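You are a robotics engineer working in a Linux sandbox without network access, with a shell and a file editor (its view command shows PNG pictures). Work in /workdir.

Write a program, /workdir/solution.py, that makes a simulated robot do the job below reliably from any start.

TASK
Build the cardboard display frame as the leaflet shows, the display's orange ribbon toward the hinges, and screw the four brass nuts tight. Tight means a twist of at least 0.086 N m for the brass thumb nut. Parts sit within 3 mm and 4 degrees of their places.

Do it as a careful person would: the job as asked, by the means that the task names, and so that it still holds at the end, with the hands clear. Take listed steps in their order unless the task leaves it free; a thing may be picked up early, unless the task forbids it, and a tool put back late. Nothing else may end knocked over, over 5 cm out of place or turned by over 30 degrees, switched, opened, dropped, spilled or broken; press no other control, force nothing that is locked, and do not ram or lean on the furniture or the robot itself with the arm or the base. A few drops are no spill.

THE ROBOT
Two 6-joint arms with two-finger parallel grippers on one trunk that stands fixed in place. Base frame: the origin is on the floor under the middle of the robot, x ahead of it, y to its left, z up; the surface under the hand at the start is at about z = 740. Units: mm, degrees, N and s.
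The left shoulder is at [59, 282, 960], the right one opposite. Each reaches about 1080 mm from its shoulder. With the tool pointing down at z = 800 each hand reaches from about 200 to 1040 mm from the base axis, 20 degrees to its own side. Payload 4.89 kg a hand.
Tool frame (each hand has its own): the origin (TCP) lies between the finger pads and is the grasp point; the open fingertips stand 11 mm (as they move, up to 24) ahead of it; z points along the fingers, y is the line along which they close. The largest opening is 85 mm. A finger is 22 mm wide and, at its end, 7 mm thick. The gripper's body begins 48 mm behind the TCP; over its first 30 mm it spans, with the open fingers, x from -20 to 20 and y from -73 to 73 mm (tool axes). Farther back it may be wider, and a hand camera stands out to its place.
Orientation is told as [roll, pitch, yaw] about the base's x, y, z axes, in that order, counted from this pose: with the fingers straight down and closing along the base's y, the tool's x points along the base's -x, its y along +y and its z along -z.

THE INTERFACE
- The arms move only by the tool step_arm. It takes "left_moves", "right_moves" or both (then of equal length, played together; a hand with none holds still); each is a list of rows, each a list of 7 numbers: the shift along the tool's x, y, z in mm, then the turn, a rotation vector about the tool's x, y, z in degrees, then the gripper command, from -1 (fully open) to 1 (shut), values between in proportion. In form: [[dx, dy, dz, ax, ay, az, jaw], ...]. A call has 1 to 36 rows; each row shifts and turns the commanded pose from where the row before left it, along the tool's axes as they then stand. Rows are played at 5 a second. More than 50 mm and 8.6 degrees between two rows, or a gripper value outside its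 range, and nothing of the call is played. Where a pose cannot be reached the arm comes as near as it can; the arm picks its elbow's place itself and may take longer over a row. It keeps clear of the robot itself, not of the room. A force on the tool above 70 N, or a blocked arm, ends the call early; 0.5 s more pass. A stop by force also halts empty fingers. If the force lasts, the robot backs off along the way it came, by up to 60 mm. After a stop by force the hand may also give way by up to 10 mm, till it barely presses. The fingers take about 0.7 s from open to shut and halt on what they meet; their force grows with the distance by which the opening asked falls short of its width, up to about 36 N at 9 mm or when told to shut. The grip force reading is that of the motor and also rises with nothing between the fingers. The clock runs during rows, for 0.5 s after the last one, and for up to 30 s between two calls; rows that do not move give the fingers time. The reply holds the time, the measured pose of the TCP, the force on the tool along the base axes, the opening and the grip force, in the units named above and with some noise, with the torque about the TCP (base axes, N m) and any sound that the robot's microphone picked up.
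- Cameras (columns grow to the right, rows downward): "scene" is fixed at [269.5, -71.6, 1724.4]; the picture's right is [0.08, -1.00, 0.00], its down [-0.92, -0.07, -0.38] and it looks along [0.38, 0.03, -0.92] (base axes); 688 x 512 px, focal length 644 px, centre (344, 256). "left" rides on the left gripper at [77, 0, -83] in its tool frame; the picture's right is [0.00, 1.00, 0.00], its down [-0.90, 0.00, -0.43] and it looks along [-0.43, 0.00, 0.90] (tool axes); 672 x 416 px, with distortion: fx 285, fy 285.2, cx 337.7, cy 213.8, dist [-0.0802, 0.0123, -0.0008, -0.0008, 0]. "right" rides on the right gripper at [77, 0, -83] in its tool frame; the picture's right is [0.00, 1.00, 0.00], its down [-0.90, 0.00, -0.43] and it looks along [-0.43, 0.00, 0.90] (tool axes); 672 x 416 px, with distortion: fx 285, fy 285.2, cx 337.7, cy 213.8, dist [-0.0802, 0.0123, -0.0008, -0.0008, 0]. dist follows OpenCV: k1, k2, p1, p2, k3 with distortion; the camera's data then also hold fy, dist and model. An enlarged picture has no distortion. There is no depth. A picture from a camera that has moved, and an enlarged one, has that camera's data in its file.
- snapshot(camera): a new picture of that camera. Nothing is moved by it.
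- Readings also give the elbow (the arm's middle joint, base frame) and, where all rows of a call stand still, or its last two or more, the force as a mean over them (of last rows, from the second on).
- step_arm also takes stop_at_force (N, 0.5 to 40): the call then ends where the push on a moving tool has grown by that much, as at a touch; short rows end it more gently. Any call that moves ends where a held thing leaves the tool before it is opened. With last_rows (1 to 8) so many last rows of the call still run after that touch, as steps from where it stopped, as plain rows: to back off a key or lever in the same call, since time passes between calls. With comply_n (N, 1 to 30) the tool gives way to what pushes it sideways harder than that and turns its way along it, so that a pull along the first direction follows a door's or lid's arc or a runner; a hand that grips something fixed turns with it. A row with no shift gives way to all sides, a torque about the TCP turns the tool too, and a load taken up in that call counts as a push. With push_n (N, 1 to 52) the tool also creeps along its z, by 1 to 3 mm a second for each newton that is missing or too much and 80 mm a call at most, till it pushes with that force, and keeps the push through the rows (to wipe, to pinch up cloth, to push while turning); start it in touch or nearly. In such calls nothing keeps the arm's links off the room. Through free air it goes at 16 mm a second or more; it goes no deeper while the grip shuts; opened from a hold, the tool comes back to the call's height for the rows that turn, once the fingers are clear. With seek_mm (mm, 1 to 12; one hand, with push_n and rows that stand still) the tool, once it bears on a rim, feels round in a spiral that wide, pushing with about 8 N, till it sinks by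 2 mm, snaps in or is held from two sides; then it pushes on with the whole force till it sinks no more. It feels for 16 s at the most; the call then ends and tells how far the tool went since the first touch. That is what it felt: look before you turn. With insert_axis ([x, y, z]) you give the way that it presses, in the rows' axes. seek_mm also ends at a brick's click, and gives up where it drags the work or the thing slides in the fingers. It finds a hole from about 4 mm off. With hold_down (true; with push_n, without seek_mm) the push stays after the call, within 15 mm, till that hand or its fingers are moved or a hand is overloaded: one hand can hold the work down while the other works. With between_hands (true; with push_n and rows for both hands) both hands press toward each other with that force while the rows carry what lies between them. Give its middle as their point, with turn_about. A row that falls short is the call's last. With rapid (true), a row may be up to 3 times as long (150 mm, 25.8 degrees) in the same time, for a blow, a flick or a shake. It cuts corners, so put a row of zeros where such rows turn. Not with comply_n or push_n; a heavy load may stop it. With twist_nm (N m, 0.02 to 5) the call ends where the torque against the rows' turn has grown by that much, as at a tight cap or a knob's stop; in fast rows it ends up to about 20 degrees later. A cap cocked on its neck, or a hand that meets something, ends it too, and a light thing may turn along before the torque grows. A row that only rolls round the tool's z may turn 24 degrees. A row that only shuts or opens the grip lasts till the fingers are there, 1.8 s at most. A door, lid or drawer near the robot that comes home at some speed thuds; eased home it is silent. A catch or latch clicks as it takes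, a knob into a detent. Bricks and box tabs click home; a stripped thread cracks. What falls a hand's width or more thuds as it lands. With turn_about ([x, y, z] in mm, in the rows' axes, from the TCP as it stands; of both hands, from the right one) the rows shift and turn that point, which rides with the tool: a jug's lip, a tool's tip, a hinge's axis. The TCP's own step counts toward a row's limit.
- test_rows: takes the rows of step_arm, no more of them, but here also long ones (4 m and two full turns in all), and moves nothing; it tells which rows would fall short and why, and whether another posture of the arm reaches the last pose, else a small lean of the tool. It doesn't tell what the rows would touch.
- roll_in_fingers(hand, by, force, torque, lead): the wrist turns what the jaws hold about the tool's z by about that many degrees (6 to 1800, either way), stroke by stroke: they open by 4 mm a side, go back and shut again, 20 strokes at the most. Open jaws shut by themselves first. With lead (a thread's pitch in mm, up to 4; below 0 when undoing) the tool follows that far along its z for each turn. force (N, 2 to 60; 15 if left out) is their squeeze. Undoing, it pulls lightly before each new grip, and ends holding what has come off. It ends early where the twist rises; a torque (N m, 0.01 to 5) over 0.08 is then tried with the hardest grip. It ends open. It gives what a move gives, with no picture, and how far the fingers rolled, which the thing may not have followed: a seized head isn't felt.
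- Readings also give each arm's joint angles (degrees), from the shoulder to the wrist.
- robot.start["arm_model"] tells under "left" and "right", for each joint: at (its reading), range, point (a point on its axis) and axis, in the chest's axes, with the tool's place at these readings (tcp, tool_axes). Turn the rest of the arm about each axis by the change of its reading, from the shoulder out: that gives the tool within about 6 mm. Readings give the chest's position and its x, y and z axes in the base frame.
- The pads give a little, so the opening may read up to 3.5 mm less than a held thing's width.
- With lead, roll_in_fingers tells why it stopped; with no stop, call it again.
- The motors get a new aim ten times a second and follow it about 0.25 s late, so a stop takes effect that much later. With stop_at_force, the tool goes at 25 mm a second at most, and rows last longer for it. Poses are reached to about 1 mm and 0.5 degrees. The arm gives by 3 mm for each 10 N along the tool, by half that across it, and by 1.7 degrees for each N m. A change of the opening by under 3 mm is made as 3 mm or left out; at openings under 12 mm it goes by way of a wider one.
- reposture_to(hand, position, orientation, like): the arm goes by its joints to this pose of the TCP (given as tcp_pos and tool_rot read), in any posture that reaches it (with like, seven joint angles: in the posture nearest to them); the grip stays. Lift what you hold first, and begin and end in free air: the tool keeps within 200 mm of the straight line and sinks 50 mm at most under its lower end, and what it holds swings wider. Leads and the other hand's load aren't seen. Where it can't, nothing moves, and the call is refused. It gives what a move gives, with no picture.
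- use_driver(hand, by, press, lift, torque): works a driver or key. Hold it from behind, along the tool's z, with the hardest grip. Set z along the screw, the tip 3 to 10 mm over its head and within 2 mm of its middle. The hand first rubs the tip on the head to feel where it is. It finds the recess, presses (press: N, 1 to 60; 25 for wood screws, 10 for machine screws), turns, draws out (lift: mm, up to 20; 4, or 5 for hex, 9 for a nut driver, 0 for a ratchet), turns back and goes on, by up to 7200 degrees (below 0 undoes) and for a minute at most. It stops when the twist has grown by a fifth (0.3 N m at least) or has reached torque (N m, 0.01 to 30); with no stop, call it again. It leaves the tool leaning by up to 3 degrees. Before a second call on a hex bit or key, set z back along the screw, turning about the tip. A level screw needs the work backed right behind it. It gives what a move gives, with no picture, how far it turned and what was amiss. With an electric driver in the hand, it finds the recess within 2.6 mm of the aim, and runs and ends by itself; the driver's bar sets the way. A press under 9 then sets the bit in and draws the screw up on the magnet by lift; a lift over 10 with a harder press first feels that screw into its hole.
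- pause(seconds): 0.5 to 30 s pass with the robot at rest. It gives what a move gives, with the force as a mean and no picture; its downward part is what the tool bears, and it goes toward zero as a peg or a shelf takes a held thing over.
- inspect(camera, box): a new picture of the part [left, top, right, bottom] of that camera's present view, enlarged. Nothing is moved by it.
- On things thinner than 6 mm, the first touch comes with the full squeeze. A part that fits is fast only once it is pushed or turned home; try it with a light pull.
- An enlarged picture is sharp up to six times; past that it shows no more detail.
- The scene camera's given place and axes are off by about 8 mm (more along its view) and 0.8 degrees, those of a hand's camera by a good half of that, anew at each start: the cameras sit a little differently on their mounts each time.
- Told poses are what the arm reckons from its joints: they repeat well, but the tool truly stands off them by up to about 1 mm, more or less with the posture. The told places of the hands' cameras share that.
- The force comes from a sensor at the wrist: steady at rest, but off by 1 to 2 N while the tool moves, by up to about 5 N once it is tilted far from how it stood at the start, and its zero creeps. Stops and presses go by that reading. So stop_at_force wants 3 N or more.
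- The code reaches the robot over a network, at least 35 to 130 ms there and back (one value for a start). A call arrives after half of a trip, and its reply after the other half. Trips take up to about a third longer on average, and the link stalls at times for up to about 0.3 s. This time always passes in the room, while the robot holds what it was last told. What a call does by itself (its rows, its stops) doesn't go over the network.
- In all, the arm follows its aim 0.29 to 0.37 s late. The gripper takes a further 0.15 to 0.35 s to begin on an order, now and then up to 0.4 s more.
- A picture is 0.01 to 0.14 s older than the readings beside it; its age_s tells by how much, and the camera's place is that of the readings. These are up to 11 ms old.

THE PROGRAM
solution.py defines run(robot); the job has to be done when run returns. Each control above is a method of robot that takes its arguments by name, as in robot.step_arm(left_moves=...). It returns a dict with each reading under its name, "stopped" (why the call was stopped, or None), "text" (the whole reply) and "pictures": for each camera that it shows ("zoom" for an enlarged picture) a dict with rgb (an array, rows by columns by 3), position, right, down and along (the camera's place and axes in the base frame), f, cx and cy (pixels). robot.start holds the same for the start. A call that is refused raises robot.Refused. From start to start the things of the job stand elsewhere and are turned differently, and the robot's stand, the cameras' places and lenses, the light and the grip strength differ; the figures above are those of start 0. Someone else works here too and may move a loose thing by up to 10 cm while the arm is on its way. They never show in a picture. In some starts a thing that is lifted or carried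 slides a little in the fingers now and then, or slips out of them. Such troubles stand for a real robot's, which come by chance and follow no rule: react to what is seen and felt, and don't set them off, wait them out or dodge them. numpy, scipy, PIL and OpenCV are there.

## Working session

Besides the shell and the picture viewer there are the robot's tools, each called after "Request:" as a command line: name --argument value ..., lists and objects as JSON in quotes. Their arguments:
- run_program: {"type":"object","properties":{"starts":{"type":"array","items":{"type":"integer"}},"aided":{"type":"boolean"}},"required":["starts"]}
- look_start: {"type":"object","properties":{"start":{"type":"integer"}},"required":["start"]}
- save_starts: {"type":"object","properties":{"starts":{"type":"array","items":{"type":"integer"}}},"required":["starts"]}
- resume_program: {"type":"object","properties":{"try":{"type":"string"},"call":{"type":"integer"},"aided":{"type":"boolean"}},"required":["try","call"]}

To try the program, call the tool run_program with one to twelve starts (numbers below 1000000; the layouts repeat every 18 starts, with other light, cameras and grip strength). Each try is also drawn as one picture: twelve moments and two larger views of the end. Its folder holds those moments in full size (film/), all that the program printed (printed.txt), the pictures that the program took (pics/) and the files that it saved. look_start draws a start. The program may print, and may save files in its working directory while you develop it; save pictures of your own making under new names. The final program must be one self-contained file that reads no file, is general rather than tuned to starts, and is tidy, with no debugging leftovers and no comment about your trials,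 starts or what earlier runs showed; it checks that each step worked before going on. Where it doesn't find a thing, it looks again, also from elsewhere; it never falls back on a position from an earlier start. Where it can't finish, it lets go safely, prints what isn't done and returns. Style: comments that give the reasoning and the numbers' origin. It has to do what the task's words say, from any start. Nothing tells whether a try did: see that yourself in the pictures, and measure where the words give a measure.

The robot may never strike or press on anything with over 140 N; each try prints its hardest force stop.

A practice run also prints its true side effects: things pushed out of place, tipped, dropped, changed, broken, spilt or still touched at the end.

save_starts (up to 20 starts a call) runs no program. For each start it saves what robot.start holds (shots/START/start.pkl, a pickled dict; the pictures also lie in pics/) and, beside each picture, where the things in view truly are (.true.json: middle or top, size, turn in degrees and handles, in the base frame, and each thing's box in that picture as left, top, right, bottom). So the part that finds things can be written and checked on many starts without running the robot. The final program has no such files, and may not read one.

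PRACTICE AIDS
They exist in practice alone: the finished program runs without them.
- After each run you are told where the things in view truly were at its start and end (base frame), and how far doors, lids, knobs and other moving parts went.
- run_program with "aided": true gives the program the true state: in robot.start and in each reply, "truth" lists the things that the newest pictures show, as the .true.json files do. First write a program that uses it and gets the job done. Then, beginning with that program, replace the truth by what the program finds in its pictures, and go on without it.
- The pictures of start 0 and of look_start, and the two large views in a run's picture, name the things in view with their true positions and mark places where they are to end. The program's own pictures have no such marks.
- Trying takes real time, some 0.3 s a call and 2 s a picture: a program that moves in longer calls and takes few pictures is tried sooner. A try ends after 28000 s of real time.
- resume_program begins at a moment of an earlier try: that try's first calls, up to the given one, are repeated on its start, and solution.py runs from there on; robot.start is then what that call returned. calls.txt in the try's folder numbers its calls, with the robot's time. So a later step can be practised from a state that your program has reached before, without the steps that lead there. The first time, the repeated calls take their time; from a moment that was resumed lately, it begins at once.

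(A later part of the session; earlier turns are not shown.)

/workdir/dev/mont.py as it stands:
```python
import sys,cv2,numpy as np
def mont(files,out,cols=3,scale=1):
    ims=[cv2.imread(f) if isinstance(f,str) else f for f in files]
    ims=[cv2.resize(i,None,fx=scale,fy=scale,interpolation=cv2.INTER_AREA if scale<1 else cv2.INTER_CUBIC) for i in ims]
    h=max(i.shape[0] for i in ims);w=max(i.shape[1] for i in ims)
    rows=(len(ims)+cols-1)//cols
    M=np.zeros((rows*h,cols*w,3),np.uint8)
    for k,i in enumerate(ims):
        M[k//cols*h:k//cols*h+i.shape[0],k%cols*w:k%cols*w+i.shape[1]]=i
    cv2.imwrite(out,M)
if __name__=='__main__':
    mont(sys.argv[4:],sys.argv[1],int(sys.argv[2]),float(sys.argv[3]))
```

```bash
cd /workdir; cat src/a_head.py src/b_vision.py
```

```text
"""Builds the cardboard display frame and screws its four thumb nuts tight."""

import itertools

import cv2
import numpy as np
from scipy import fft, ndimage
from scipy.optimize import least_squares
from scipy.spatial.transform import Rotation

TABLE_Z = 740.0
UP = np.array([0.0, 0.0, 1.0])
TOOL_DOWN = np.diag([-1.0, 1.0, -1.0])
FULL_OPEN = 85.0


class Trouble(Exception):
    """A step did not work; the text says what was seen or felt."""


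# ---------------------------------------------------------------- poses (4 x 4, mm, degrees)

def unit(v):
    return v / np.linalg.norm(v, axis=-1, keepdims=True)


def wrap(angle, period=360.0):
    return (angle + period / 2) % period - period / 2


def turn(rotvec):
    return Rotation.from_rotvec(np.asarray(rotvec, float), degrees=True).as_matrix()


def rotvec_of(rotation):
    return Rotation.from_matrix(rotation).as_rotvec(degrees=True)


def pose(position=(0, 0, 0), rotation=None):
    result = np.eye(4)
    result[:3, 3] = position
    if rotation is not None:
        result[:3, :3] = rotation
    return result


def flat_pose(position, yaw):
    return pose(position, turn([0, 0, yaw]))


def nudge(six):
    """The pose of a shift (first three) and a rotation vector (last three)."""
    return pose(six[:3], turn(six[3:]))


def inverse(frame):
    return pose(-frame[:3, :3].T @ frame[:3, 3], frame[:3, :3].T)


def carry(frame, points):
    return np.asarray(points, float) @ frame[:3, :3].T + frame[:3, 3]


def raised(frame, height):
    return pose([0, 0, height]) @ frame


def yaw_of(frame):
    return np.degrees(np.arctan2(frame[1, 0], frame[0, 0]))


def tilt_of(frame):
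    return np.degrees(np.arccos(np.clip(frame[2, 2], -1, 1)))


def gap(a, b):
    """Distance and angle between two poses."""
    return np.linalg.norm(a[:3, 3] - b[:3, 3]), np.linalg.norm(rotvec_of(a[:3, :3].T @ b[:3, :3]))


def level_gap(a, b):
    return np.linalg.norm(a[:2, 3] - b[:2, 3])


def tool_axes(yaw, lean=0.0, roll=0.0):
    """Fingers down; a positive lean, about the closing line, lifts the camera's side."""
    return turn([0, 0, yaw]) @ TOOL_DOWN @ turn([0, lean, 0]) @ turn([roll, 0, 0])


# ---------------------------------------------------------------- pictures

class View:
    """An enlarged picture: a plain pinhole view with its camera's pose."""

    def __init__(self, picture, correction=np.eye(4)):
        self.rgb = np.asarray(picture["rgb"], np.float32)
        axes = np.array([picture["right"], picture["down"], picture["along"]], float).T
        self.told = pose(picture["position"], Rotation.from_matrix(axes).as_matrix())
        self.camera = self.told @ correction
        self.f = picture["f"]
        # The given centre counts from the pixels' corner, array indices from their middle.
        self.centre = np.array([picture["cx"], picture["cy"]]) - 0.5
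        # On a log scale an edge is as strong in shade as in light.
        self.log = np.log(cv2.GaussianBlur(self.rgb, (0, 0), 0.7) + 12.0)

    def project(self, points, camera=None):
        camera = self.camera if camera is None else camera
        q = (np.asarray(points, float) - camera[:3, 3]) @ camera[:3, :3]
        return self.centre + self.f * q[..., :2] / np.maximum(q[..., 2:], 1.0)

    def ray(self, pixels):
        flat = (np.asarray(pixels, float) - self.centre) / self.f
        return unit(np.concatenate([flat, np.ones_like(flat[..., :1])], -1) @ self.camera[:3, :3].T)

    def on_level(self, pixels, z):
        ray = self.ray(pixels)
        return self.camera[:3, 3] + ray * (z - self.camera[2, 3]) / ray[..., 2:]

    def holds(self, pixels, margin=1.0):
        size = np.array(self.rgb.shape[1::-1])
        return np.all((pixels >= margin) & (pixels <= size - 1 - margin), axis=-1)

    def sample(self, pixels, image=None):
        image = self.log if image is None else image
        grid = np.asarray(pixels, np.float32).reshape(len(pixels), -1, 2)
        values = cv2.remap(image, grid[..., 0], grid[..., 1], cv2.INTER_LINEAR, borderMode=cv2.BORDER_REPLICATE)
        return values.reshape(np.shape(pixels)[:-1] + image.shape[2:])


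class Plan:
    """A level area as the views show it from straight above, on a regular grid."""

    def __init__(self, views, low, high, z, cell):
        self.low, self.cell, self.z = np.asarray(low, float), cell, z
        x, y = np.meshgrid(np.arange(low[0], high[0], cell), np.arange(low[1], high[1], cell), indexing="ij")
        points = np.stack([x, y, np.full_like(x, z)], -1)
        self.rgb = np.zeros(x.shape + (3,), np.float32)
        self.slopes = np.zeros(x.shape + (2, 3), np.float32)
        self.seen = np.zeros(x.shape, bool)
        for view in views:
            pixels = view.project(points)
            fresh = view.holds(pixels, 3) & ~self.seen
            if not fresh.any():
                continue
            # Each view is smoothed to the grid and differenced alone, so seams make no edges.
            size = view.f * cell / np.linalg.norm(points[fresh].mean(0) - view.camera[:3, 3])
            log = view.sample(pixels, cv2.GaussianBlur(view.log, (0, 0), max(0.3, 0.4 * size)))
            self.slopes[fresh] = np.stack(np.gradient(log, axis=(0, 1)), -2)[fresh]
            self.rgb[fresh] = np.exp(log[fresh]) - 12.0
            self.seen |= fresh

    def place(self, index):
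        return np.append(self.low + self.cell * np.asarray(index, float), self.z)

    def directions(self):
        """Edge directions as complex numbers of twice the angle, of length 1 on any clear edge."""
        field = ((self.slopes[..., 0, :] + 1j * self.slopes[..., 1, :]) ** 2).mean(-1)
        return (field / (np.abs(field) + 0.035 ** 2)).astype(np.complex64)


# ---------------------------------------------------------------- the flat parts

HOLES = np.array([[68.0, 31.0, 0.0], [68.0, -31.0, 0.0], [-68.0, -31.0, 0.0], [-68.0, 31.0, 0.0]])


def rectangle_edges(half_x, half_y, face_inside, centre=(0.0, 0.0), spacing=3.0):
    """The four sides of a rectangle, as rows of: edge point, direction into the face, direction along."""
    rows = []
    for axis, sign in itertools.product((0, 1), (-1, 1)):
        half = (half_x, half_y)
        reach = half[1 - axis] - 2.5
        for along in np.linspace(-reach, reach, int(2 * reach / spacing) + 1):
            point, inward = np.array([*centre, 0.0]), np.zeros(3)
            point[axis] += sign * half[axis]
            point[1 - axis] += along
            inward[axis] = -sign if face_inside else sign
            rows.append([point, inward, np.cross(UP, inward)])
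    return np.array(rows)


def circle_edges(centre, radius, count, face_inside):
    angles = np.linspace(0, 2 * np.pi, count, endpoint=False)
    out = np.stack([np.cos(angles), np.sin(angles), np.zeros(count)], -1)
    return np.stack([centre + radius * out, -out if face_inside else out, np.cross(UP, out)], 1)


class Outline:
    """Edge points. Each knows its face's colour and the search widths (mm) that it is good for."""

    def __init__(self, groups):
        self.points, self.inward, self.along = np.concatenate([rows for rows, _, _ in groups]).transpose(1, 0, 2)
        self.colour = np.concatenate([[colour] * len(rows) for rows, colour, _ in groups])
        self.widths = np.concatenate([[widths] * len(rows) for rows, _, widths in groups])


class Part(Outline):
    """A flat part. Its frame lies in the middle of its top face, x along its length."""

    def __init__(self, name, half, thickness, rest_z, groups, faces, period=180.0):
        super().__init__(groups)
        self.name, self.half, self.thickness, self.rest_z = name, half, thickness, rest_z
        self.faces, self.period = faces, period
        self.corners = np.array([[sx * half[0], sy * half[1], 0.0] for sx in (-1, 1) for sy in (-1, 1)])


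def grid_points(xs, ys):
    return np.array([[x, y, 0.0] for x in xs for y in ys])


def sheet(name, colour, window):
    """The long outer edges carry a 1 mm strip of flutes, so they serve the rough fit alone."""
    outline = rectangle_edges(77.0, 40.0, True)
    ends = outline[:, 1, 0] != 0
    holes = np.concatenate([circle_edges(hole, 2.75, 16, False) for hole in HOLES])
    bars = np.concatenate([grid_points(np.linspace(-55, 55, 8), (-32, 32)), grid_points((-69, 69), (-16, 0, 16))])
    return Part(name, (77.0, 40.0), 4.0, TABLE_Z + 16.0,
                [(outline[ends], colour, (0, 9)), (outline[~ends], colour, (3, 9)),
                 (rectangle_edges(*window, False), colour, (0, 9)), (holes, colour, (0, 2))], [(bars, colour)])


def display_edges():
    screen = rectangle_edges(57.0, 20.5, True, spacing=2.0)
    screen = screen[(screen[:, 0, 1] < 0) | (np.abs(screen[:, 0, 0]) > 25.0)]
    ribbon = rectangle_edges(22.0, 5.2, True, centre=(0.0, 19.2), spacing=2.0)
    return [(screen, "black", (0, 9)), (ribbon, "orange", (0, 4))]


SPACER = sheet("brown spacer", "brown", (50.0, 18.0))
FRAME = sheet("white frame", "white", (61.2, 25.2))
BEZEL = sheet("green bezel", "green", (55.0, 19.5))
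PLATE = Part("back plate", (77.0, 40.0), 6.0, TABLE_Z + 6.0, [(rectangle_edges(77.0, 40.0, True, spacing=2.0), "brown", (0, 9))],
             [(grid_points(np.linspace(-42, 42, 6), np.linspace(-14, 14, 5)), "brown")])
DISPLAY = Part("display", (60.0, 24.0), 14.0, TABLE_Z + 14.0, display_edges(),
               [(grid_points(np.linspace(-16, 16, 5), (17, 21)), "orange"),
                (grid_points(np.linspace(-48, 48, 7), (-14, -4, 6)), "black")], period=360.0)


STUD_TOP = 26.0
STUD_RADIUS = 2.5


def stud_outline(eye):
    """The contours of the four round stud tips as seen from a point, in the plate's frame."""
    rows = []
    for centre in HOLES + (STUD_TOP - STUD_RADIUS) * UP:
        sight = unit(centre - eye)
        up = unit(UP - sight[2] * sight)
        side = np.cross(sight, up)
        for angle in np.radians(np.linspace(-90, 90, 19)):
            out = np.cos(angle) * up + np.sin(angle) * side
            rows.append([centre + STUD_RADIUS * out, out, np.cross(sight, out)])
        rows += [[centre - depth * UP + sign * STUD_RADIUS * side, sign * side, up] for depth in (0.8, 1.6, 2.4) for sign in (-1, 1)]
    return Outline([(np.array(rows), "any", (0, 9))])


def has_colour(rgb, colour):
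    """Loose tests on colour ratios, which hold under any of the room's lights."""
    r, g, b = np.moveaxis(np.maximum(rgb, 0.0) + 6.0, -1, 0)
    tests = {"brown": (r > 1.2 * g) & (g > 1.15 * b) & (r > 1.65 * b) & (r > 35),
             "orange": (r > 1.45 * g) & (r > 2.3 * b) & (r > 55),
             "green": (g > 1.05 * r) & (g > 1.3 * b),
             "white": (r < 1.65 * b) & (g < 1.1 * r) & (g > 0.95 * b) & (g > 60),
             "black": (r < 1.9 * b)}
    return np.select([colour == name for name in tests], list(tests.values()), True)


def find_edges(view, part, frame, reach):
    """Searches across each edge of the part, from its face outward, for the first clear step.

    The first step is the top face's own border; the side walls come after it. Gives, for the
    edge points that were found: their indices, pixels, and picture normals in mm per pixel.
    """
    points = carry(frame, part.points)
    inward = part.inward @ frame[:3, :3].T
    at = view.project(points)
    along = view.project(carry(frame, part.points + 0.3 * part.along)) - at
    out = view.project(points - inward) - at
    normal = unit(along[:, ::-1] * [1, -1] + 1e-9)
    scale = (out * normal).sum(1)
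    normal, scale = normal * np.sign(scale)[:, None], np.abs(scale) + 1e-6
    half = np.maximum(reach * scale, 2.5)
    steps = np.arange(-np.ceil(half.max()) - 2, np.ceil(half.max()) + 2.1, 0.5)
    line = at[:, None] + steps[:, None] * normal[:, None]
    profile = sum(view.sample(line + k * along[:, None]) for k in (-1, 0, 1)) / 3
    slope = np.sqrt((np.gradient(profile, axis=1) ** 2).mean(-1)) * 2
    usable = (np.abs(steps) <= half[:, None]) & view.holds(line, 3)
    before = np.exp(np.roll(profile, 4, axis=1)) - 12.0
    peak = (slope >= np.roll(slope, 1, 1)) & (slope > np.roll(slope, -1, 1)) & usable
    peak &= has_colour(before, part.colour[:, None])
    strongest = (slope * peak).max(1, keepdims=True)
    peak &= (slope > 0.028) & (slope > 0.35 * strongest)
    found = np.flatnonzero(peak.any(1) & (part.widths[:, 0] <= reach) & (reach <= part.widths[:, 1]))
    first = peak[found].argmax(1)
    left, middle, right = (slope[found, first + k] for k in (-1, 0, 1))
    offset = steps[first] + 0.25 * (left - right) / (left - 2 * middle + right - 1e-9)
    return found, at[found] + offset[:, None] * normal[found], normal[found] / scale[found, None]


def edge_misfit(view, part, frame, edges, camera=None):
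    found, pixels, normals = edges
    return ((view.project(carry(frame, part.points[found]), camera) - pixels) * normals).sum(1)


def solve(misfit, softness, prior, rounds=6):
    """Gauss-Newton from zero. misfit gives measurements, of which stray ones count for little
    (Cauchy weights), and conditions that always count."""
    x = np.zeros(len(prior))
    for _ in range(rounds):
        measured, wanted = misfit(x)
        residual = np.concatenate([measured, wanted])
        weight = np.concatenate([1 / (1 + (measured / softness) ** 2), np.ones(len(wanted))])
        jacobian = np.stack([(np.concatenate(misfit(x + 0.01 * step)) - residual) / 0.01 for step in np.eye(len(x))], 1)
        normal = jacobian.T @ (jacobian * weight[:, None]) + np.diag(prior + 1e-4)
        x = x - np.linalg.solve(normal, jacobian.T @ (weight * residual) + prior * x)
    return x


def fit_part(views, part, frame, reaches=(6.0, 4.0, 2.0, 1.2, 0.8), level=False):
    """Draws the part's pose onto its edges. Gives the pose and the share of edges that agree."""
    for reach in reaches:
        edges = [find_edges(view, part, frame, reach) for view in views]
        if sum(len(e[0]) for e in edges) < 15:
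            return frame, 0.0
        start = frame

        def misfit(x):
            moved = start @ nudge(x)
            tilt = np.degrees(moved[:2, 2]) * (8.0 if level else 0.0)
            return np.concatenate([edge_misfit(v, part, moved, e) for v, e in zip(views, edges)]), tilt

        # Height and tilt are held back while the edges are still uncertain.
        frame = start @ nudge(solve(misfit, 0.15 * reach, 0.02 * reach * np.array([0, 0, 1, 1, 1, 0])))
    agreed = np.zeros(len(part.points), bool)
    for view, e in zip(views, edges):
        pixel_mm = np.linalg.norm(e[2], axis=1)
        agreed[e[0][np.abs(edge_misfit(view, part, frame, e)) < 0.2 + 0.4 * pixel_mm]] = True
    return frame, agreed[part.widths[:, 0] == 0].mean()


def face_share(views, part, frame):
    """The share of the part's faces that show their colour at this pose (of the worst face)."""
    shares = []
    for points, colour in part.faces:
        right = np.zeros(len(points), bool)
        for view in views:
            pixels = view.project(carry(frame, points))
            right |= view.holds(pixels) & has_colour(np.exp(view.sample(pixels)) - 12.0, np.array(colour))
        shares.append(right.mean())
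    return min(shares)


def match_part(plan, part, count):
    """The best places and turns of the part's outline in a plan, as (score, pose)."""
    shape = [fft.next_fast_len(n + 1) for n in plan.seen.shape]
    field = fft.fft2(cv2.GaussianBlur(plan.directions().view(np.float32).reshape(*plan.seen.shape, 2), (0, 0), 0.7)
                     .view(np.complex64)[..., 0], shape)
    long_edges = part.widths[:, 1] > 3
    points = part.points[long_edges, 0] + 1j * part.points[long_edges, 1]
    normals = part.inward[long_edges, 0] + 1j * part.inward[long_edges, 1]
    best, best_yaw = np.full(shape, -1.0, np.float32), np.zeros(shape, np.float32)
    for yaw in np.arange(0.0, part.period, 3.0):
        spin = np.exp(1j * np.radians(yaw))
        cells = points * spin / plan.cell
        stencil = np.zeros(shape, np.complex64)
        np.add.at(stencil, (np.rint(cells.real).astype(int), np.rint(cells.imag).astype(int)), (normals * spin) ** 2)
        score = fft.ifft2(field * np.conj(fft.fft2(stencil))).real / len(points)
        best_yaw[score > best] = yaw
        best = np.maximum(best, score)
    tops = np.argwhere((best == ndimage.maximum_filter(best, int(14 / plan.cell))) & (best > 0.15))
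    tops = sorted(tops, key=lambda index: -best[tuple(index)])[:count]
    return [(best[tuple(index)], flat_pose(plan.place(index), best_yaw[tuple(index)])) for index in tops]
```

```bash
cd /workdir; cat src/c_arm.py; cat dev/dbg.py; cat dev/common.py; cat dev/mkres.py
```

```text
# ---------------------------------------------------------------- an arm and its camera

def finger_reach(opening):
    """How far the fingertips stand ahead of the TCP: they swing on 57 mm links, 11 to 24 mm."""
    return 24.3 - 57.15 * (0.995 - np.sqrt(1 - (opening / 114.3 - 0.096) ** 2))


class Arm:
    def __init__(self, robot, side):
        self.robot, self.side = robot, side
        self.reply = robot.start
        self.aim = self.tool
        self.opening = FULL_OPEN
        picture = robot.start["pictures"][side]
        self.lens = {key: picture[key] for key in ("f", "cx", "cy", "dist")}
        self.size = np.array(np.shape(picture["rgb"])[1::-1])
        self.mount = inverse(self.tool) @ View(picture).told
        self.correction = np.eye(4)
        self.calibrated = False
        model = robot.start["arm_model"][side]
        points, axes = np.array(model["point"]), np.array(model["axis"])
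        self.base = points[0] + robot.start["chest position"]
        across = axes[1]
        in_plane = points - np.outer(points @ across, across)
        self.upper, self.fore = np.linalg.norm(in_plane[3] - in_plane[0]), np.linalg.norm(in_plane[4] - in_plane[3])
        self.wrist_link = abs((points[6] - points[4]) @ axes[5])
        self.side_step = (points[5] - points[0]) @ across
        self.hand_length = (np.array(model["tcp"]) - points[5]) @ np.array(model["tool_axes"][2])

    def read(self, name):
        return np.array(self.reply[f"{self.side}_{name}"], float)

    @property
    def tool(self):
        rotation = Rotation.from_euler("xyz", self.read("tool_rot"), degrees=True).as_matrix()
        return pose(self.read("tcp_pos"), rotation @ TOOL_DOWN)

    def posture(self, tool):
        """For a tool pose: reach to spare (mm), last joint's turn, arm's bearing, wrist housings."""
        wrist = tool[:3, 3] - self.hand_length * tool[:3, 2]
        span = wrist - self.base
        distance = max(np.hypot(span[0], span[1]), abs(self.side_step) + 1)
        bearing = np.arctan2(span[1], span[0]) - np.arcsin(self.side_step / distance)
        across = np.array([-np.sin(bearing), np.cos(bearing), 0.0])
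        link = unit(np.cross(tool[:3, 2], across))
        fore_end = wrist - self.wrist_link * link - self.side_step * across
        stretch = np.linalg.norm(fore_end - self.base)
        twist = np.degrees(np.arctan2(np.cross(-link, tool[:3, 0]) @ tool[:3, 2], -link @ tool[:3, 0]))
        spare = min(self.upper + self.fore - stretch, stretch - 200.0)
        return spare, twist, np.degrees(bearing), np.array([wrist, wrist - self.wrist_link * link, fore_end])

    def reaches(self, tool, spare=8.0):
        margin, twist = self.posture(tool)[:2]
        return margin > spare and abs(twist) < 168.0

    def path(self, target, step):
        """Poses on the straight way there, turning the way round that the last joint allows."""
        start = self.aim
        z = start[:3, :3].T @ target[:3, 2]
        axis = np.cross(UP, z)
        swing = axis * np.degrees(np.arctan2(np.linalg.norm(axis), z[2])) / (np.linalg.norm(axis) + 1e-12)
        spin = rotvec_of((start[:3, :3] @ turn(swing)).T @ target[:3, :3])[2]
        (_, twist0, bearing0, _), (_, twist1, bearing1, _) = self.posture(start), self.posture(target)
        wanted = twist1 - twist0 - (bearing1 - bearing0)
        spin = wanted + wrap(spin - wanted)
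        shift = target[:3, 3] - start[:3, 3]
        count = int(max(np.linalg.norm(shift) / step, np.hypot(np.linalg.norm(swing), spin) / 8.0)) + 1
        return [pose(start[:3, 3] + t * shift, start[:3, :3] @ turn(t * swing) @ turn([0, 0, t * spin]))
                for t in np.arange(1, count + 1) / count]

    def play(self, poses, **options):
        """Runs through the poses; gives why it was stopped, or None."""
        for first in range(0, len(poses), 36):
            rows = []
            for target in poses[first:first + 36]:
                step = inverse(self.aim) @ target
                rows.append([*map(float, step[:3, 3]), *map(float, rotvec_of(step[:3, :3])), 1 - 2 * float(self.opening) / FULL_OPEN])
                self.aim = target
            self.take(self.robot.step_arm(**{f"{self.side}_moves": rows}, **options))
            if self.reply["stopped"]:
                return self.reply["stopped"]
        return None

    def take(self, reply):
        """The robot keeps its aim between calls, unless it was stopped or fell short."""
        self.reply = reply
        distance, angle = gap(self.aim, self.tool)
        if reply["stopped"] or distance > 1.5 or angle > 0.8:
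            self.aim = self.tool

    def move(self, *targets, step=40.0, **options):
        start, poses = self.aim, []
        for target in targets:
            poses += self.path(target, step)
            self.aim = target
        self.aim = start
        return self.play(poses, **options)

    def settle(self, target, within=0.6, tries=3):
        """The arm lands on steps of about 1 mm and 0.5 degrees; this seeks the nearest one."""
        for _ in range(tries):
            distance, angle = gap(self.tool, target)
            if level_gap(self.tool, target) < within and distance < 1.0 and angle < 0.42:
                break
            self.move(self.aim @ inverse(self.tool) @ target, step=10.0)

    def travel(self, target, height):
        """Up to at least that height, across, and down to the target."""
        here = self.aim
        level = max(height, min(here[2, 3], target[2, 3]))
        stops = [raised(end, level - end[2, 3]) for end in (here, target) if end[2, 3] < level - 1]
        if self.move(*stops, target) or gap(self.tool, target)[0] > 8.0:
            raise Trouble(f"the {self.side} arm did not get to {target[:3, 3].round()}: {self.reply['stopped']}")
        self.settle(target, within=1.5, tries=1)

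    def grip(self, opening, rows=3):
        self.opening = opening
        self.play([self.aim] * rows)
        return float(self.read("grip_width"))

    def camera_at(self, tool):
        return tool @ self.mount @ self.correction

    def tool_of(self, view):
        return view.told @ inverse(self.mount)

    def aimed(self, point, distance, axes):
        """The tool pose with these axes from which the camera looks straight at the point."""
        camera = axes @ self.mount[:3, :3]
        return pose(point - distance * camera[:, 2] - axes @ self.mount[:3, 3], axes)

    def enlarge(self, box):
        picture = self.robot.inspect(camera=self.side, box=[int(v) for v in np.rint(box)])["pictures"]["zoom"]
        return View(picture, self.correction)

    def look(self, points, margin):
        """An enlarged picture that takes in the points, with a margin in mm around them."""
        q = carry(inverse(self.camera_at(self.tool)), np.reshape(points, (-1, 3)))
        depth = np.maximum(q[:, 2:], 20.0)
        flat = np.clip(np.concatenate([(q[:, :2] + margin) / depth, (q[:, :2] - margin) / depth]), -1.4, 1.4)
        r2 = (flat ** 2).sum(1, keepdims=True)
        k1, k2 = self.lens["dist"][:2]
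        pixels = flat * (1 + k1 * r2 + k2 * r2 ** 2) * self.lens["f"] + [self.lens["cx"], self.lens["cy"]]
        low, high = np.clip(pixels.min(0), 0, self.size), np.clip(pixels.max(0), 0, self.size)
        # The box gets the picture's own shape, and six times is the most that shows more.
        half = self.size / 2 * np.clip(((high - low) / self.size).max(), 1 / 6, 1.0)
        middle = np.clip((low + high) / 2, half, self.size - half)
        return self.enlarge([*(middle - half), *(middle + half)])

import sys,json,pickle,time,glob,os
sys.path.insert(0,'/workdir/dev')
from mont import mont
for _f in sorted(glob.glob('/workdir/src/[a-z]_*.py')): exec(compile(open(_f).read(),_f,'exec'))
def pic(run,n):
    f=glob.glob(f'/workdir/runs/{run}*/pics/{n:03d}_*.json')
    f=[x for x in f if 'true' not in x][0]
    P=json.load(open(f));P['rgb']=cv2.imread(f[:-4]+'png')[...,::-1];return P
def fmt(T): return '%s yaw %.2f tilt %.2f'%(T[:3,3].round(2),yaw_of(T),tilt_of(T))
def draw(v,part=None,frame=None,reach=1.2,s=1.5,gain=1.0):
    im=cv2.resize(np.clip(v.rgb[...,::-1]*gain,0,255).astype(np.uint8),None,fx=s,fy=s,interpolation=cv2.INTER_CUBIC)
    if part is not None:
        dots(im,v.project(carry(frame,part.points)),(255,0,0),s)
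        dots(im,find_edges(v,part,frame,reach)[1],(0,255,255),s)
    return im
def dots(im,px,col,s,r=1.2):
    for p in np.reshape(px,(-1,2)):
        if np.all(np.abs(p)<5000): cv2.circle(im,tuple(np.rint(((p+.5)*s-.5)*16).astype(int).tolist()),int(r*16),col,-1,cv2.LINE_AA,4)
def load(run):
    d=glob.glob(f'/workdir/runs/{run}')[0];J=json.load(open(d+'/log.json'))
    fs=sorted(f for f in glob.glob(d+'/pics/*.json') if 'true' not in f and not os.path.basename(f).startswith('000'))
    assert len(fs)==len(J['log']),(len(fs),len(J['log']))
    for e,f in zip(J['log'],fs):
        P=json.load(open(f));P['rgb']=cv2.imread(f[:-4]+'png')[...,::-1];e['pic']=P;e['file']=f
        if 'frame' in e: e['frame']=np.array(e['frame'])
    return J
DATA=[18,19,20,21,23,27,28,29,30,32,33,35]

def fmt(T): return '%s yaw %.2f tilt %.2f'%(T[:3,3].round(2),yaw_of(T),tilt_of(T))
def show(arm,m,text=False):
    L=arm.reply;h=arm.side
    print(m,'|',h,'t',L['t'],L[h+'_tcp_pos'],L[h+'_tool_rot'],'F',L[h+'_wrist_force'],'T',L[h+'_wrist_torque'],'w',L[h+'_grip_width'],L[h+'_grip_force'],'stop',str(L['stopped'])[:200],[v for k,v in L.items() if 'sound' in k or 'hear' in k])
    if text: print('    TEXT',[l for l in L['text'].split('\n') if not l.startswith(('left_','right_','chest','t:'))])
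class Shim:
    def __init__(s,robot):
        s._r=robot;s.start=dict(START0)
        for k,p in s.start['pictures'].items(): p['rgb']=np.zeros((512,688,3) if k=='scene' else (416,672,3),np.uint8)
    def __getattr__(s,k): return getattr(s._r,k)
def resumed_arms(robot):
    sh=Shim(robot)
    arms=[Arm(sh,'left'),Arm(sh,'right')]
    rep=robot.start if 'left_tcp_pos' in robot.start else robot.pause(seconds=0.5)
    for a in arms:
        a.reply=rep;a.aim=a.tool;a.opening=float(np.clip(a.read('grip_width'),0,85))
    return arms
"""usage: mkres.py start exp.py  -> solution.py with the start's static data embedded (for resume experiments)"""
import sys,pickle,glob,numpy as np
n=int(sys.argv[1])%18
S=pickle.load(open(f'/workdir/shots/{n}/start.pkl','rb'))
def conv(x):
    if isinstance(x,dict): return {k:conv(v) for k,v in x.items() if k not in('rgb','text','truth')}
    if isinstance(x,np.ndarray): return x.tolist()
    if isinstance(x,(list,tuple)): return [conv(v) for v in x]
    if isinstance(x,np.generic): return x.item()
    return x
src=''.join(open(f).read() for f in sorted(glob.glob('/workdir/src/[a-z]_*.py')))
src+='\nSTART0='+repr(conv(S))+'\n'+open('/workdir/dev/common.py').read()+open(sys.argv[2]).read()
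open('/workdir/solution.py','w').write(src)
```

```bash
cd /workdir; cat dev/e3.py; echo -----; cat dev/e7.py; echo -----; cat dev/e8.py; echo ----; cat dev/e10.py; echo ----; cat dev/t3.py; echo; cat dev/t2.py; cat dev/mont.py; cat dev/lay.py
```

```text
NAMES={'oak':PLATE,'bro':SPACER,'whi':FRAME,'gre':BEZEL,'dis':DISPLAY}
def fmt(T): return '%s yaw %.2f tilt %.2f'%(T[:3,3].round(2),yaw_of(T),tilt_of(T))
def show(arm,m):
    L=arm.reply;h=arm.side
    print(m,'|',h,'t',L['t'],L[h+'_tcp_pos'],L[h+'_tool_rot'],'F',L[h+'_wrist_force'],'T',L[h+'_wrist_torque'],'w',L[h+'_grip_width'],L[h+'_grip_force'],'stop',str(L['stopped'])[:40],[v for k,v in L.items() if 'sound' in k or 'hear' in k])
def calibrate(arm,part,frame):
    yaw=wrap(yaw_of(frame),180)+90
    seen=[]
    for dy,lean,roll in [(0,10,0),(-90,0,0),(-160,0,0),(-90,25,-20),(0,-20,0),(0,0,22),(70,10,0)]:
        T=arm.aimed(frame[:3,3],225,tool_axes(yaw+dy,lean,roll))
        if not arm.reaches(T): print('skip',dy,lean,roll);continue
        arm.travel(T,850)
        v=arm.look(carry(frame,part.corners),25 if not seen else 14)
        plan=Plan([v],frame[:2,3]-130,frame[:2,3]+130,frame[2,3],1.5)
        sc,g=match_part(plan,part,1)[0]
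        g[:3,:3]=turn([0,0,yaw_of(frame)+wrap(yaw_of(g)-yaw_of(frame),180)])
        f,q=fit_part([v],part,g)
        print('cal',sc,q,fmt(f))
        seen.append((v,find_edges(v,part,f,1.2)))
        if len(seen)==1: frame=flat_pose([*f[:2,3],part.rest_z],yaw_of(f))
    def mis(x):
        return np.concatenate([edge_misfit(v,part,frame@nudge(x[6:]),e,v.told@nudge(x[:6])) for v,e in seen])
    x=np.zeros(12)
    x=least_squares(mis,x,loss='soft_l1',f_scale=.3).x
    print('corr',x[:6].round(2),fmt(frame@nudge(x[6:])),'mad',np.median(np.abs(mis(x))))
    arm.correction=nudge(x[:6])
def locate(arm,part,frame,margin=20):
    v=arm.look(carry(frame,part.corners),margin)
    f,q=fit_part([v],part,frame)
    print('locate',part.name,'%.2f'%q,fmt(f))
    return f

def studs(arm,plate,top,seat):
    arm.travel(pose(plate[:3,3]+[0,0,80],tool_axes(yaw_of(plate))),830)
    f=locate(arm,top,plate@pose([0,0,seat]),12)@pose([0,0,-seat])
    f=flat_pose(f[:3,3],yaw_of(f))
    vs=[arm.look(carry(f,s+[0,0,22]),10) for s in HOLES]
    o=stud_outline(carry(inverse(f),vs[0].camera[:3,3]))
    g,q=fit_part(vs,o,f,(1.5,1,.6,.4),level=True)
    print('studs',q,fmt(g),' vs top',fmt(inverse(f)@g))
    return g
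def held_look(arm,part,held):
    f=arm.tool@held
    vs=[arm.look(carry(f,part.corners),8)]
    f,q=fit_part(vs,part,f)
    h1=inverse(arm.tool_of(vs[0]))@f
    if part is not DISPLAY:
        vs=[arm.look(carry(f,[[s*77,-36,0],[s*77,36,0],[s*45,0,0]]),2) for s in (-1,1)]+vs
        f,q=fit_part(vs,part,f,(1.2,.8))
    h=inverse(arm.tool_of(vs[0]))@f
    print('   held %.2f'%q,fmt(h),'one view',fmt(h1));return h
def run(robot):
    L,R=Arm(robot,'left'),Arm(robot,'right')
    T=robot.start['truth']
    def tr(k): return [flat_pose([*t['centre'][:2],NAMES[k].rest_z],t['yaw']) for t in T if t['name'][:3]==k]
    L.travel(pose([380,450,1000],tool_axes(0)),1000)
    arm=R
    br=sorted(tr('bro'),key=lambda f:f[0,3])
    calibrate(arm,SPACER,br[0])
    plate=tr('oak')[0]@pose([0,-8,0])
    wh=sorted(tr('whi'),key=lambda f:f[0,3])
    top,tz=PLATE,0
    for part,frame,seat,w,squeeze in [(SPACER,br[0],4,78,74),(SPACER,br[1],8,78,0),(DISPLAY,tr('dis')[0],16,48,43),(FRAME,wh[0],12,78,74),(FRAME,wh[1],16,78,74),(BEZEL,tr('gre')[0],20,78,74)]:
        print('=====',part.name)
        plate=studs(arm,plate,top,tz)
        yaw=yaw_of(plate)+wrap(yaw_of(frame)-yaw_of(plate),180)
        frame=flat_pose(frame[:3,3],yaw_of(frame) if part is DISPLAY else yaw)
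        arm.opening=85 if w>60 else 66
        arm.travel(pose(frame[:3,3]+[0,0,60],tool_axes(yaw)),830)
        frame=locate(arm,part,frame)
        yaw=yaw+wrap(yaw_of(frame)-yaw,180)
        g=pose(frame[:3,3]+[0,0,finger_reach(w)-6],tool_axes(yaw))
        arm.move(raised(g,20));frame=locate(arm,part,frame,8)
        g=pose(frame[:3,3]+[0,0,finger_reach(w)-6],tool_axes(yaw+wrap(yaw_of(frame)-yaw,180)))
        arm.move(g,step=4,stop_at_force=5);show(arm,'down')
        arm.grip(squeeze,5);show(arm,'grip')
        held=inverse(arm.tool)@frame
        arm.move(raised(arm.aim,35),step=12);show(arm,'lift')
        held=held_look(arm,part,held)
        goal=plate@pose([0,0,seat])
        if part is not DISPLAY and abs(wrap(yaw_of(arm.tool@held)-yaw_of(goal)))>90: goal=goal@flat_pose([0,0,0],180)
        hover=raised(goal,26-seat+4+4 if part is not DISPLAY else 12)
        arm.travel(hover@inverse(held),arm.aim[2,3])
        held=held_look(arm,part,held)
        arm.move(hover@inverse(held));arm.settle(hover@inverse(held))
        print('   err',fmt(inverse(goal)@arm.tool@held))
        arm.move(arm.aim@inverse(hover@inverse(held))@raised(goal,3 if part is not DISPLAY else 0.5)@inverse(held),step=2,stop_at_force=10);show(arm,'insert')
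        f=locate(arm,part,arm.tool@held,8);print('   err',fmt(inverse(goal)@f))
        arm.grip(85 if w>60 else 60,4);show(arm,'open')
        arm.move(raised(arm.aim,50),step=15)
        f=locate(arm,part,goal,8);print('   final',fmt(inverse(goal)@f))
        top,tz=(part,seat) if part is not DISPLAY else (top,tz)
    plate=studs(arm,plate,top,tz)
    arm.travel(pose([380,-450,1000],tool_axes(0)),900)
-----
def tru(robot,arm,s):
    r=robot.inspect(camera=arm.side,box=[200,100,480,300])
    print('   ',[ (t['name'][:9],t['centre'],t['yaw']) for t in r.get('truth',[]) if ('nut' in t['name'] and abs(t['centre'][0]-s[0])<20 and abs(t['centre'][1]-s[1])<20) or 'oak' in t['name']])
def jaw(w): return 1-2*w/85
def run(robot):
    L,R=resumed_arms(robot)
    R.correction=nudge(np.array([-2.41,-5.58,-5.23,-0.3,-0.47,0.15]))
    arm=R;arm.opening=10
    plate=flat_pose([624.4,-70.85,746.2],-43.7)
    s=carry(plate,HOLES[1])
    bottom=768.4-740  # TCP above nut bottom
    T=pose(s+[0,0,26+bottom+3],tool_axes(0))
    b=arm.posture(T)[2]
    T=pose(s+[0,0,26+bottom+3],tool_axes(b+156))
    arm.travel(T,830);arm.settle(T);show(arm,'over',True);arm.look([s+[0,0,30]],20)
    arm.move(raised(arm.aim,-9),step=1,stop_at_force=4);show(arm,'touch',True)
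    L.opening=0
    tip=carry(plate,[-66,0,18])
    for yaw,roll in ((46.3,45),(46.3,-45),(-133.7,45),(-133.7,-45)):
        ax=tool_axes(yaw,0,roll);print(yaw,roll,ax[:,2],L.posture(pose(tip-24*ax[:,2],ax)))
        if ax[:,2]@plate[:3,0]>0 and yaw>0: A=ax
    ax=A
    H=pose(tip-24.3*ax[:,2]+[0,0,5+8],ax)
    L.travel(H,900);show(L,'L over',True);L.look([tip],60);robot.snapshot(camera='scene')
    L.move(raised(L.aim,-15),step=2,stop_at_force=4);show(L,'L touch',True)
    L.play([L.aim]*5,push_n=10,hold_down=True,insert_axis=[float(v) for v in -ax[2]]);show(L,'L push',True)
    L.look([tip],60)
    tru(robot,R,s)
    for k in range(9):
        rows=[[0,0,0,0,0,0,jaw(11)]]*(0 if k==0 else 4)+[[0,0,0.8*24/360,0,0,24,jaw(11)]]*13
        arm.reply=robot.step_arm(right_moves=rows,twist_nm=0.05);show(arm,'turn')
        if arm.reply['stopped']: break
        rows=[[0,0,0,0,0,0,jaw(26)]]*4+[[0,0,0,0,0,-24,jaw(26)]]*13
        arm.reply=robot.step_arm(right_moves=rows);show(arm,'back')
        tru(robot,R,s)
    show(arm,'stop',True);tru(robot,R,s)
    arm.reply=robot.step_arm(right_moves=[[0,0,0,0,0,0,jaw(26)]]*4);show(arm,'open')
    arm.aim=arm.tool;arm.opening=26
    arm.move(pose(arm.aim[:3,3],tool_axes(b+100)))
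    arm.reply=robot.step_arm(right_moves=[[0,0,0,0,0,0,1]]*5);show(arm,'shut');tru(robot,R,s)
    for k in range(22):
        arm.reply=robot.step_arm(right_moves=[[0,0,0,0,0,4 if k<12 else 8,1]]+[[0,0,0,0,0,0,1]]*2);show(arm,'step');tru(robot,R,s)
-----
def tru(robot,arm,s):
    r=robot.inspect(camera=arm.side,box=[200,100,480,300])
    print('   ',[ (t['name'][:9],t['centre'],t['yaw']) for t in r.get('truth',[]) if ('nut' in t['name'] and abs(t['centre'][0]-s[0])<20 and abs(t['centre'][1]-s[1])<20) or 'oak' in t['name']])
def jaw(w): return 1-2*w/85
def run(robot):
    L,R=resumed_arms(robot)
    arm=R
    plate=flat_pose([624.4,-70.85,746.2],-43.7)
    s=carry(plate,HOLES[1])
    b=13.5
    arm.grip(26,4)
    arm.move(pose(arm.aim[:3,3],tool_axes(b+156)))
    for k in range(9):
        rows=[[0,0,0,0,0,0,jaw(11)]]*4+[[0,0,0.8*24/360,0,0,24,jaw(11)]]*13
        arm.reply=robot.step_arm(right_moves=rows,twist_nm=0.09);show(arm,'turn')
        if arm.reply['stopped']: break
        rows=[[0,0,0,0,0,0,jaw(26)]]*4+[[0,0,0,0,0,-24,jaw(26)]]*13
        arm.reply=robot.step_arm(right_moves=rows);show(arm,'back')
        tru(robot,R,s)
    show(arm,'stop',True);tru(robot,R,s)
    arm.reply=robot.step_arm(right_moves=[[0,0,0,0,0,0,jaw(26)]]*4);show(arm,'open')
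    arm.aim=arm.tool;arm.opening=26
    arm.move(pose(arm.aim[:3,3],tool_axes(b+150)))
    arm.reply=robot.step_arm(right_moves=[[0,0,0,0,0,0,1]]*5);show(arm,'shut');tru(robot,R,s)
    for k in range(26):
        arm.reply=robot.step_arm(right_moves=[[0,0,0,0,0,3 if k<10 else 8,1]]+[[0,0,0,0,0,0,1]]*2);show(arm,'step',k==25);tru(robot,R,s)
----
import json
def run(robot):
    L,R=Arm(robot,'left'),Arm(robot,'right')
    log=[]
    def note(kind,**k): log.append(dict(kind=kind,**k))
    L.travel(pose([380,450,1000],tool_axes(0)),1000);R.travel(pose([380,-450,1000],tool_axes(0)),1000)
    T=robot.snapshot(camera='scene')['truth'];note('snap')
    for j in range(3):
        for i in range(3):
            x,y=i*221,j*165
            robot.inspect(camera='scene',box=[x,y,x+246,y+182]);note('tile')
    def tr(k,z): return [flat_pose([*t['centre'][:2],t['centre'][2]+z],t['yaw']) for t in T if t['name'][:3]==k]
    plate=tr('oak',-10)[0]@pose([0,-8,0]);py=yaw_of(plate)
    def best(p): return max((L,R),key=lambda a:a.posture(pose(p,tool_axes(0)))[0]+(60 if a is R else 0))
    jobs={L:[],R:[]}
    for k,n in enumerate(tr('bra',0)): jobs[best(n[:3,3])].append(('nut',k,n))
    for k,z in (('dis',7),('gre',2)):
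        for f in tr(k,z): jobs[best(f[:3,3])].append((k,0,f))
    jobs[R].append(('oak',0,plate))
    for arm in (R,L):
        sheet=max(tr('bro',2)+tr('whi',2),key=lambda f:-abs(arm.posture(pose(f[:3,3],tool_axes(0)))[0]-300))
        b=arm.posture(pose(sheet[:3,3],tool_axes(0)))[2]
        sh=[t['name'] for t in T if abs(t['centre'][0]-sheet[0,3])<1 and abs(t['centre'][1]-sheet[1,3])<1 and 'sheet' in t['name'] and 'rest' not in t['name']][0]
        if arm is R:
          for dy,h,lean,roll,dx in [(0,150,0,0,0),(-120,150,0,0,70),(-120,45,0,0,0),(0,45,0,0,0),(120,45,0,0,0),(120,150,0,0,-70),(30,100,25,0,0),(0,100,0,22,0)]:
            ax=tool_axes(b+dy,lean,roll)
            P=pose(sheet[:3,3]-h*ax[:,2]+dx*ax[:,1],ax)
            if not arm.reaches(P): print('skip cal',dy,h);continue
            arm.travel(P,790);arm.look(carry(sheet,SPACER.corners),18);note('cal',side=arm.side,part=sh,frame=sheet.tolist())
        for kind,k,f in jobs[arm]:
            p=f[:3,3];b=arm.posture(pose(p,tool_axes(0)))[2]
            if kind=='nut':
                for dy in ((120,0,-120) if k%2 else (-120,0,120)):
                    P=pose(p+[0,0,65],tool_axes(b+dy))
                    if not arm.reaches(P): P=pose(p+[0,0,65]+30*unit((arm.base-p)*[1,1,0]),tool_axes(b+dy))
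                    if not arm.reaches(P): print('skip nut',k,dy);continue
                    arm.travel(P,810);arm.look([p],22);note('nut',side=arm.side,k=k,frame=f.tolist())
            else:
                yaw=b+wrap(yaw_of(f)-b,180)
                P=pose(p+[0,0,110],tool_axes(yaw))
                if not arm.reaches(P): print('skip',kind);continue
                arm.travel(P,830);arm.look(carry(f,SPACER.corners),30);note(kind,side=arm.side,frame=f.tolist())
        if arm is R:
            for dy in (90,-90):
                arm.travel(pose(plate[:3,3]+[0,0,270],tool_axes(py+dy)),900)
                for box in ([0,0,346,214],[326,0,672,214],[0,130,346,344],[326,130,672,344]):
                    arm.enlarge(box);note('high',side=arm.side)
        arm.travel(pose([380,450 if arm is L else -450,1000],tool_axes(0)),900)
    json.dump(dict(log=log,truth=T,mounts={a.side:a.mount.tolist() for a in (L,R)}),open('log.json','w'))
----
exec(open('/workdir/dev/dbg.py').read())
NAMES={'oak':PLATE,'bro':SPACER,'whi':FRAME,'gre':BEZEL,'dis':DISPLAY}
for n in DATA:
    J=load(f'014_start{n}');t0=time.time()
    V=[View(e['pic']) for e in J['log'] if e['kind']=='tile']
    plan=Plan(V,(250,-520),(1060,520),752,2.0)
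    out=[]
    for k,part in NAMES.items():
        tr=[t for t in J['truth'] if t['name'][:3]==k]
        good=[];bad=[]
        for sc,g in match_part(plan,part,8):
            vs=[v for v in V if v.holds(v.project(carry(g,part.corners))).any()]
            f,q=fit_part(vs,part,g,(6,4,2,1.2));fs=face_share(vs,part,f)
            d=min(np.linalg.norm(f[:2,3]-t['centre'][:2]) for t in tr)
            dy=min(abs(wrap(yaw_of(f)-t['yaw'],part.period)) for t in tr)
            (good if d<45 and dy<6 else bad).append((q*fs,'%.2f/%.2f/%.2f/%d'%(sc,q,fs,d)))
        out.append(k+' '+' '.join(s for _,s in sorted(good)[::-1][:len(tr)])+' !'+(max(bad)[1] if bad else ''))
    print(n,'%.0fs'%(time.time()-t0),' | '.join(out))
ims=[]
for n in (18,19,20,23,28,33):
    e=[e for e in load(f'014_start{n}')['log'] if e['kind']=='oak'][0]
    v=View(e['pic']);f,q=fit_part([v],PLATE,match_part(Plan([v],e['frame'][:2,3]-130,e['frame'][:2,3]+130,746,1.5),PLATE,1)[0][1])
    if abs(wrap(yaw_of(f)-yaw_of(e['frame'])))>90: f=f@flat_pose([0,0,0],180)
    x,y=np.meshgrid(np.arange(-90,90,.35),np.arange(70,-70,-.35))
    im=v.sample(v.project(carry(f,np.stack([x,y,0*x],-1))),v.rgb)[...,::-1].clip(0,255).astype(np.uint8).copy()
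    for a in range(-80,81,20): cv2.line(im,(int((a+90)/.35),0),(int((a+90)/.35),14),(0,0,255))
    for a in range(-60,61,10): cv2.line(im,(0,int((70-a)/.35)),(14,int((70-a)/.35)),(0,0,255))
    ims.append(im)
mont(ims,'view/a.png',3)

exec(open('/workdir/dev/dbg.py').read())
def brass(rgb):
    s=cv2.GaussianBlur(rgb,(0,0),1.0)+2
    return np.log(np.sqrt(s[...,0]*s[...,1])/s[...,2])
ims=[]
def add(e,crop=None):
    v=View(e['pic']);b=brass(v.rgb)
    m=cv2.applyColorMap(np.clip(b/2.0*255,0,255).astype(np.uint8),cv2.COLORMAP_TURBO)
    ims.extend([cv2.resize(x,(400,260),interpolation=cv2.INTER_AREA) for x in (np.ascontiguousarray(e['pic']['rgb'][...,::-1]),m)])
for n,ks in ((20,(0,1)),(29,(0,2)),(32,(1,2)),(23,(7,))):
    J=load(f'014_start{n}');E=[e for e in J['log'] if e['kind']=='nut']
    for k in ks: add(E[k])
J=load('014_start33');add([e for e in J['log'] if e['kind']=='nut'][11])
for n in (29,19):
    J=load(f'014_start{n}');E=[e for e in J['log'] if e['kind']=='high'];add(E[2]);add(E[7])
mont(ims,'view/a.png',4)
import sys,cv2,numpy as np
def mont(files,out,cols=3,scale=1):
    ims=[cv2.imread(f) if isinstance(f,str) else f for f in files]
    ims=[cv2.resize(i,None,fx=scale,fy=scale,interpolation=cv2.INTER_AREA if scale<1 else cv2.INTER_CUBIC) for i in ims]
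    h=max(i.shape[0] for i in ims);w=max(i.shape[1] for i in ims)
    rows=(len(ims)+cols-1)//cols
    M=np.zeros((rows*h,cols*w,3),np.uint8)
    for k,i in enumerate(ims):
        M[k//cols*h:k//cols*h+i.shape[0],k%cols*w:k%cols*w+i.shape[1]]=i
    cv2.imwrite(out,M)
if __name__=='__main__':
    mont(sys.argv[4:],sys.argv[1],int(sys.argv[2]),float(sys.argv[3]))
exec(open('/workdir/dev/dbg.py').read())
for n in range(18):
    T=[]
    for c in ('scene','left','right'):
        for t in json.load(open(f'shots/{n}/pics/000_{c}.true.json'))['things']:
            if not any(u['name']==t['name'] and u['centre']==t['centre'] for u in T): T.append(t)
    p=[t for t in T if 'oak' in t['name']]
    lf=[t for t in T if 'frame leaflet' in t['name']]
    if not p: print(n,'no plate');continue
    P=flat_pose(p[0]['centre'],p[0]['yaw'])@pose([0,-8,0])
    s=f"{n} plate {P[:2,3].round()} {p[0]['yaw']}"
    if lf:
        Lf=flat_pose(lf[0]['centre'],lf[0]['yaw'])@pose([0,-96.5,0]); r=inverse(P)@Lf
        s+=f" foot {r[:2,3].round()} dyaw {yaw_of(r):.0f} size {lf[0]['size']}"
        s+=' nuts(leaflet frame) '+' '.join(str(carry(inverse(Lf),t['centre'])[:2].round().astype(int).tolist()) for t in T if 'nut' in t['name'])
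    print(s)
    print('     ',' '.join(t['name'][:5]+str(carry(inverse(P),t['centre'])[:2].round().astype(int).tolist()) for t in T if t['name'][:5] in('brown','white','green','displ','peg s')))
```

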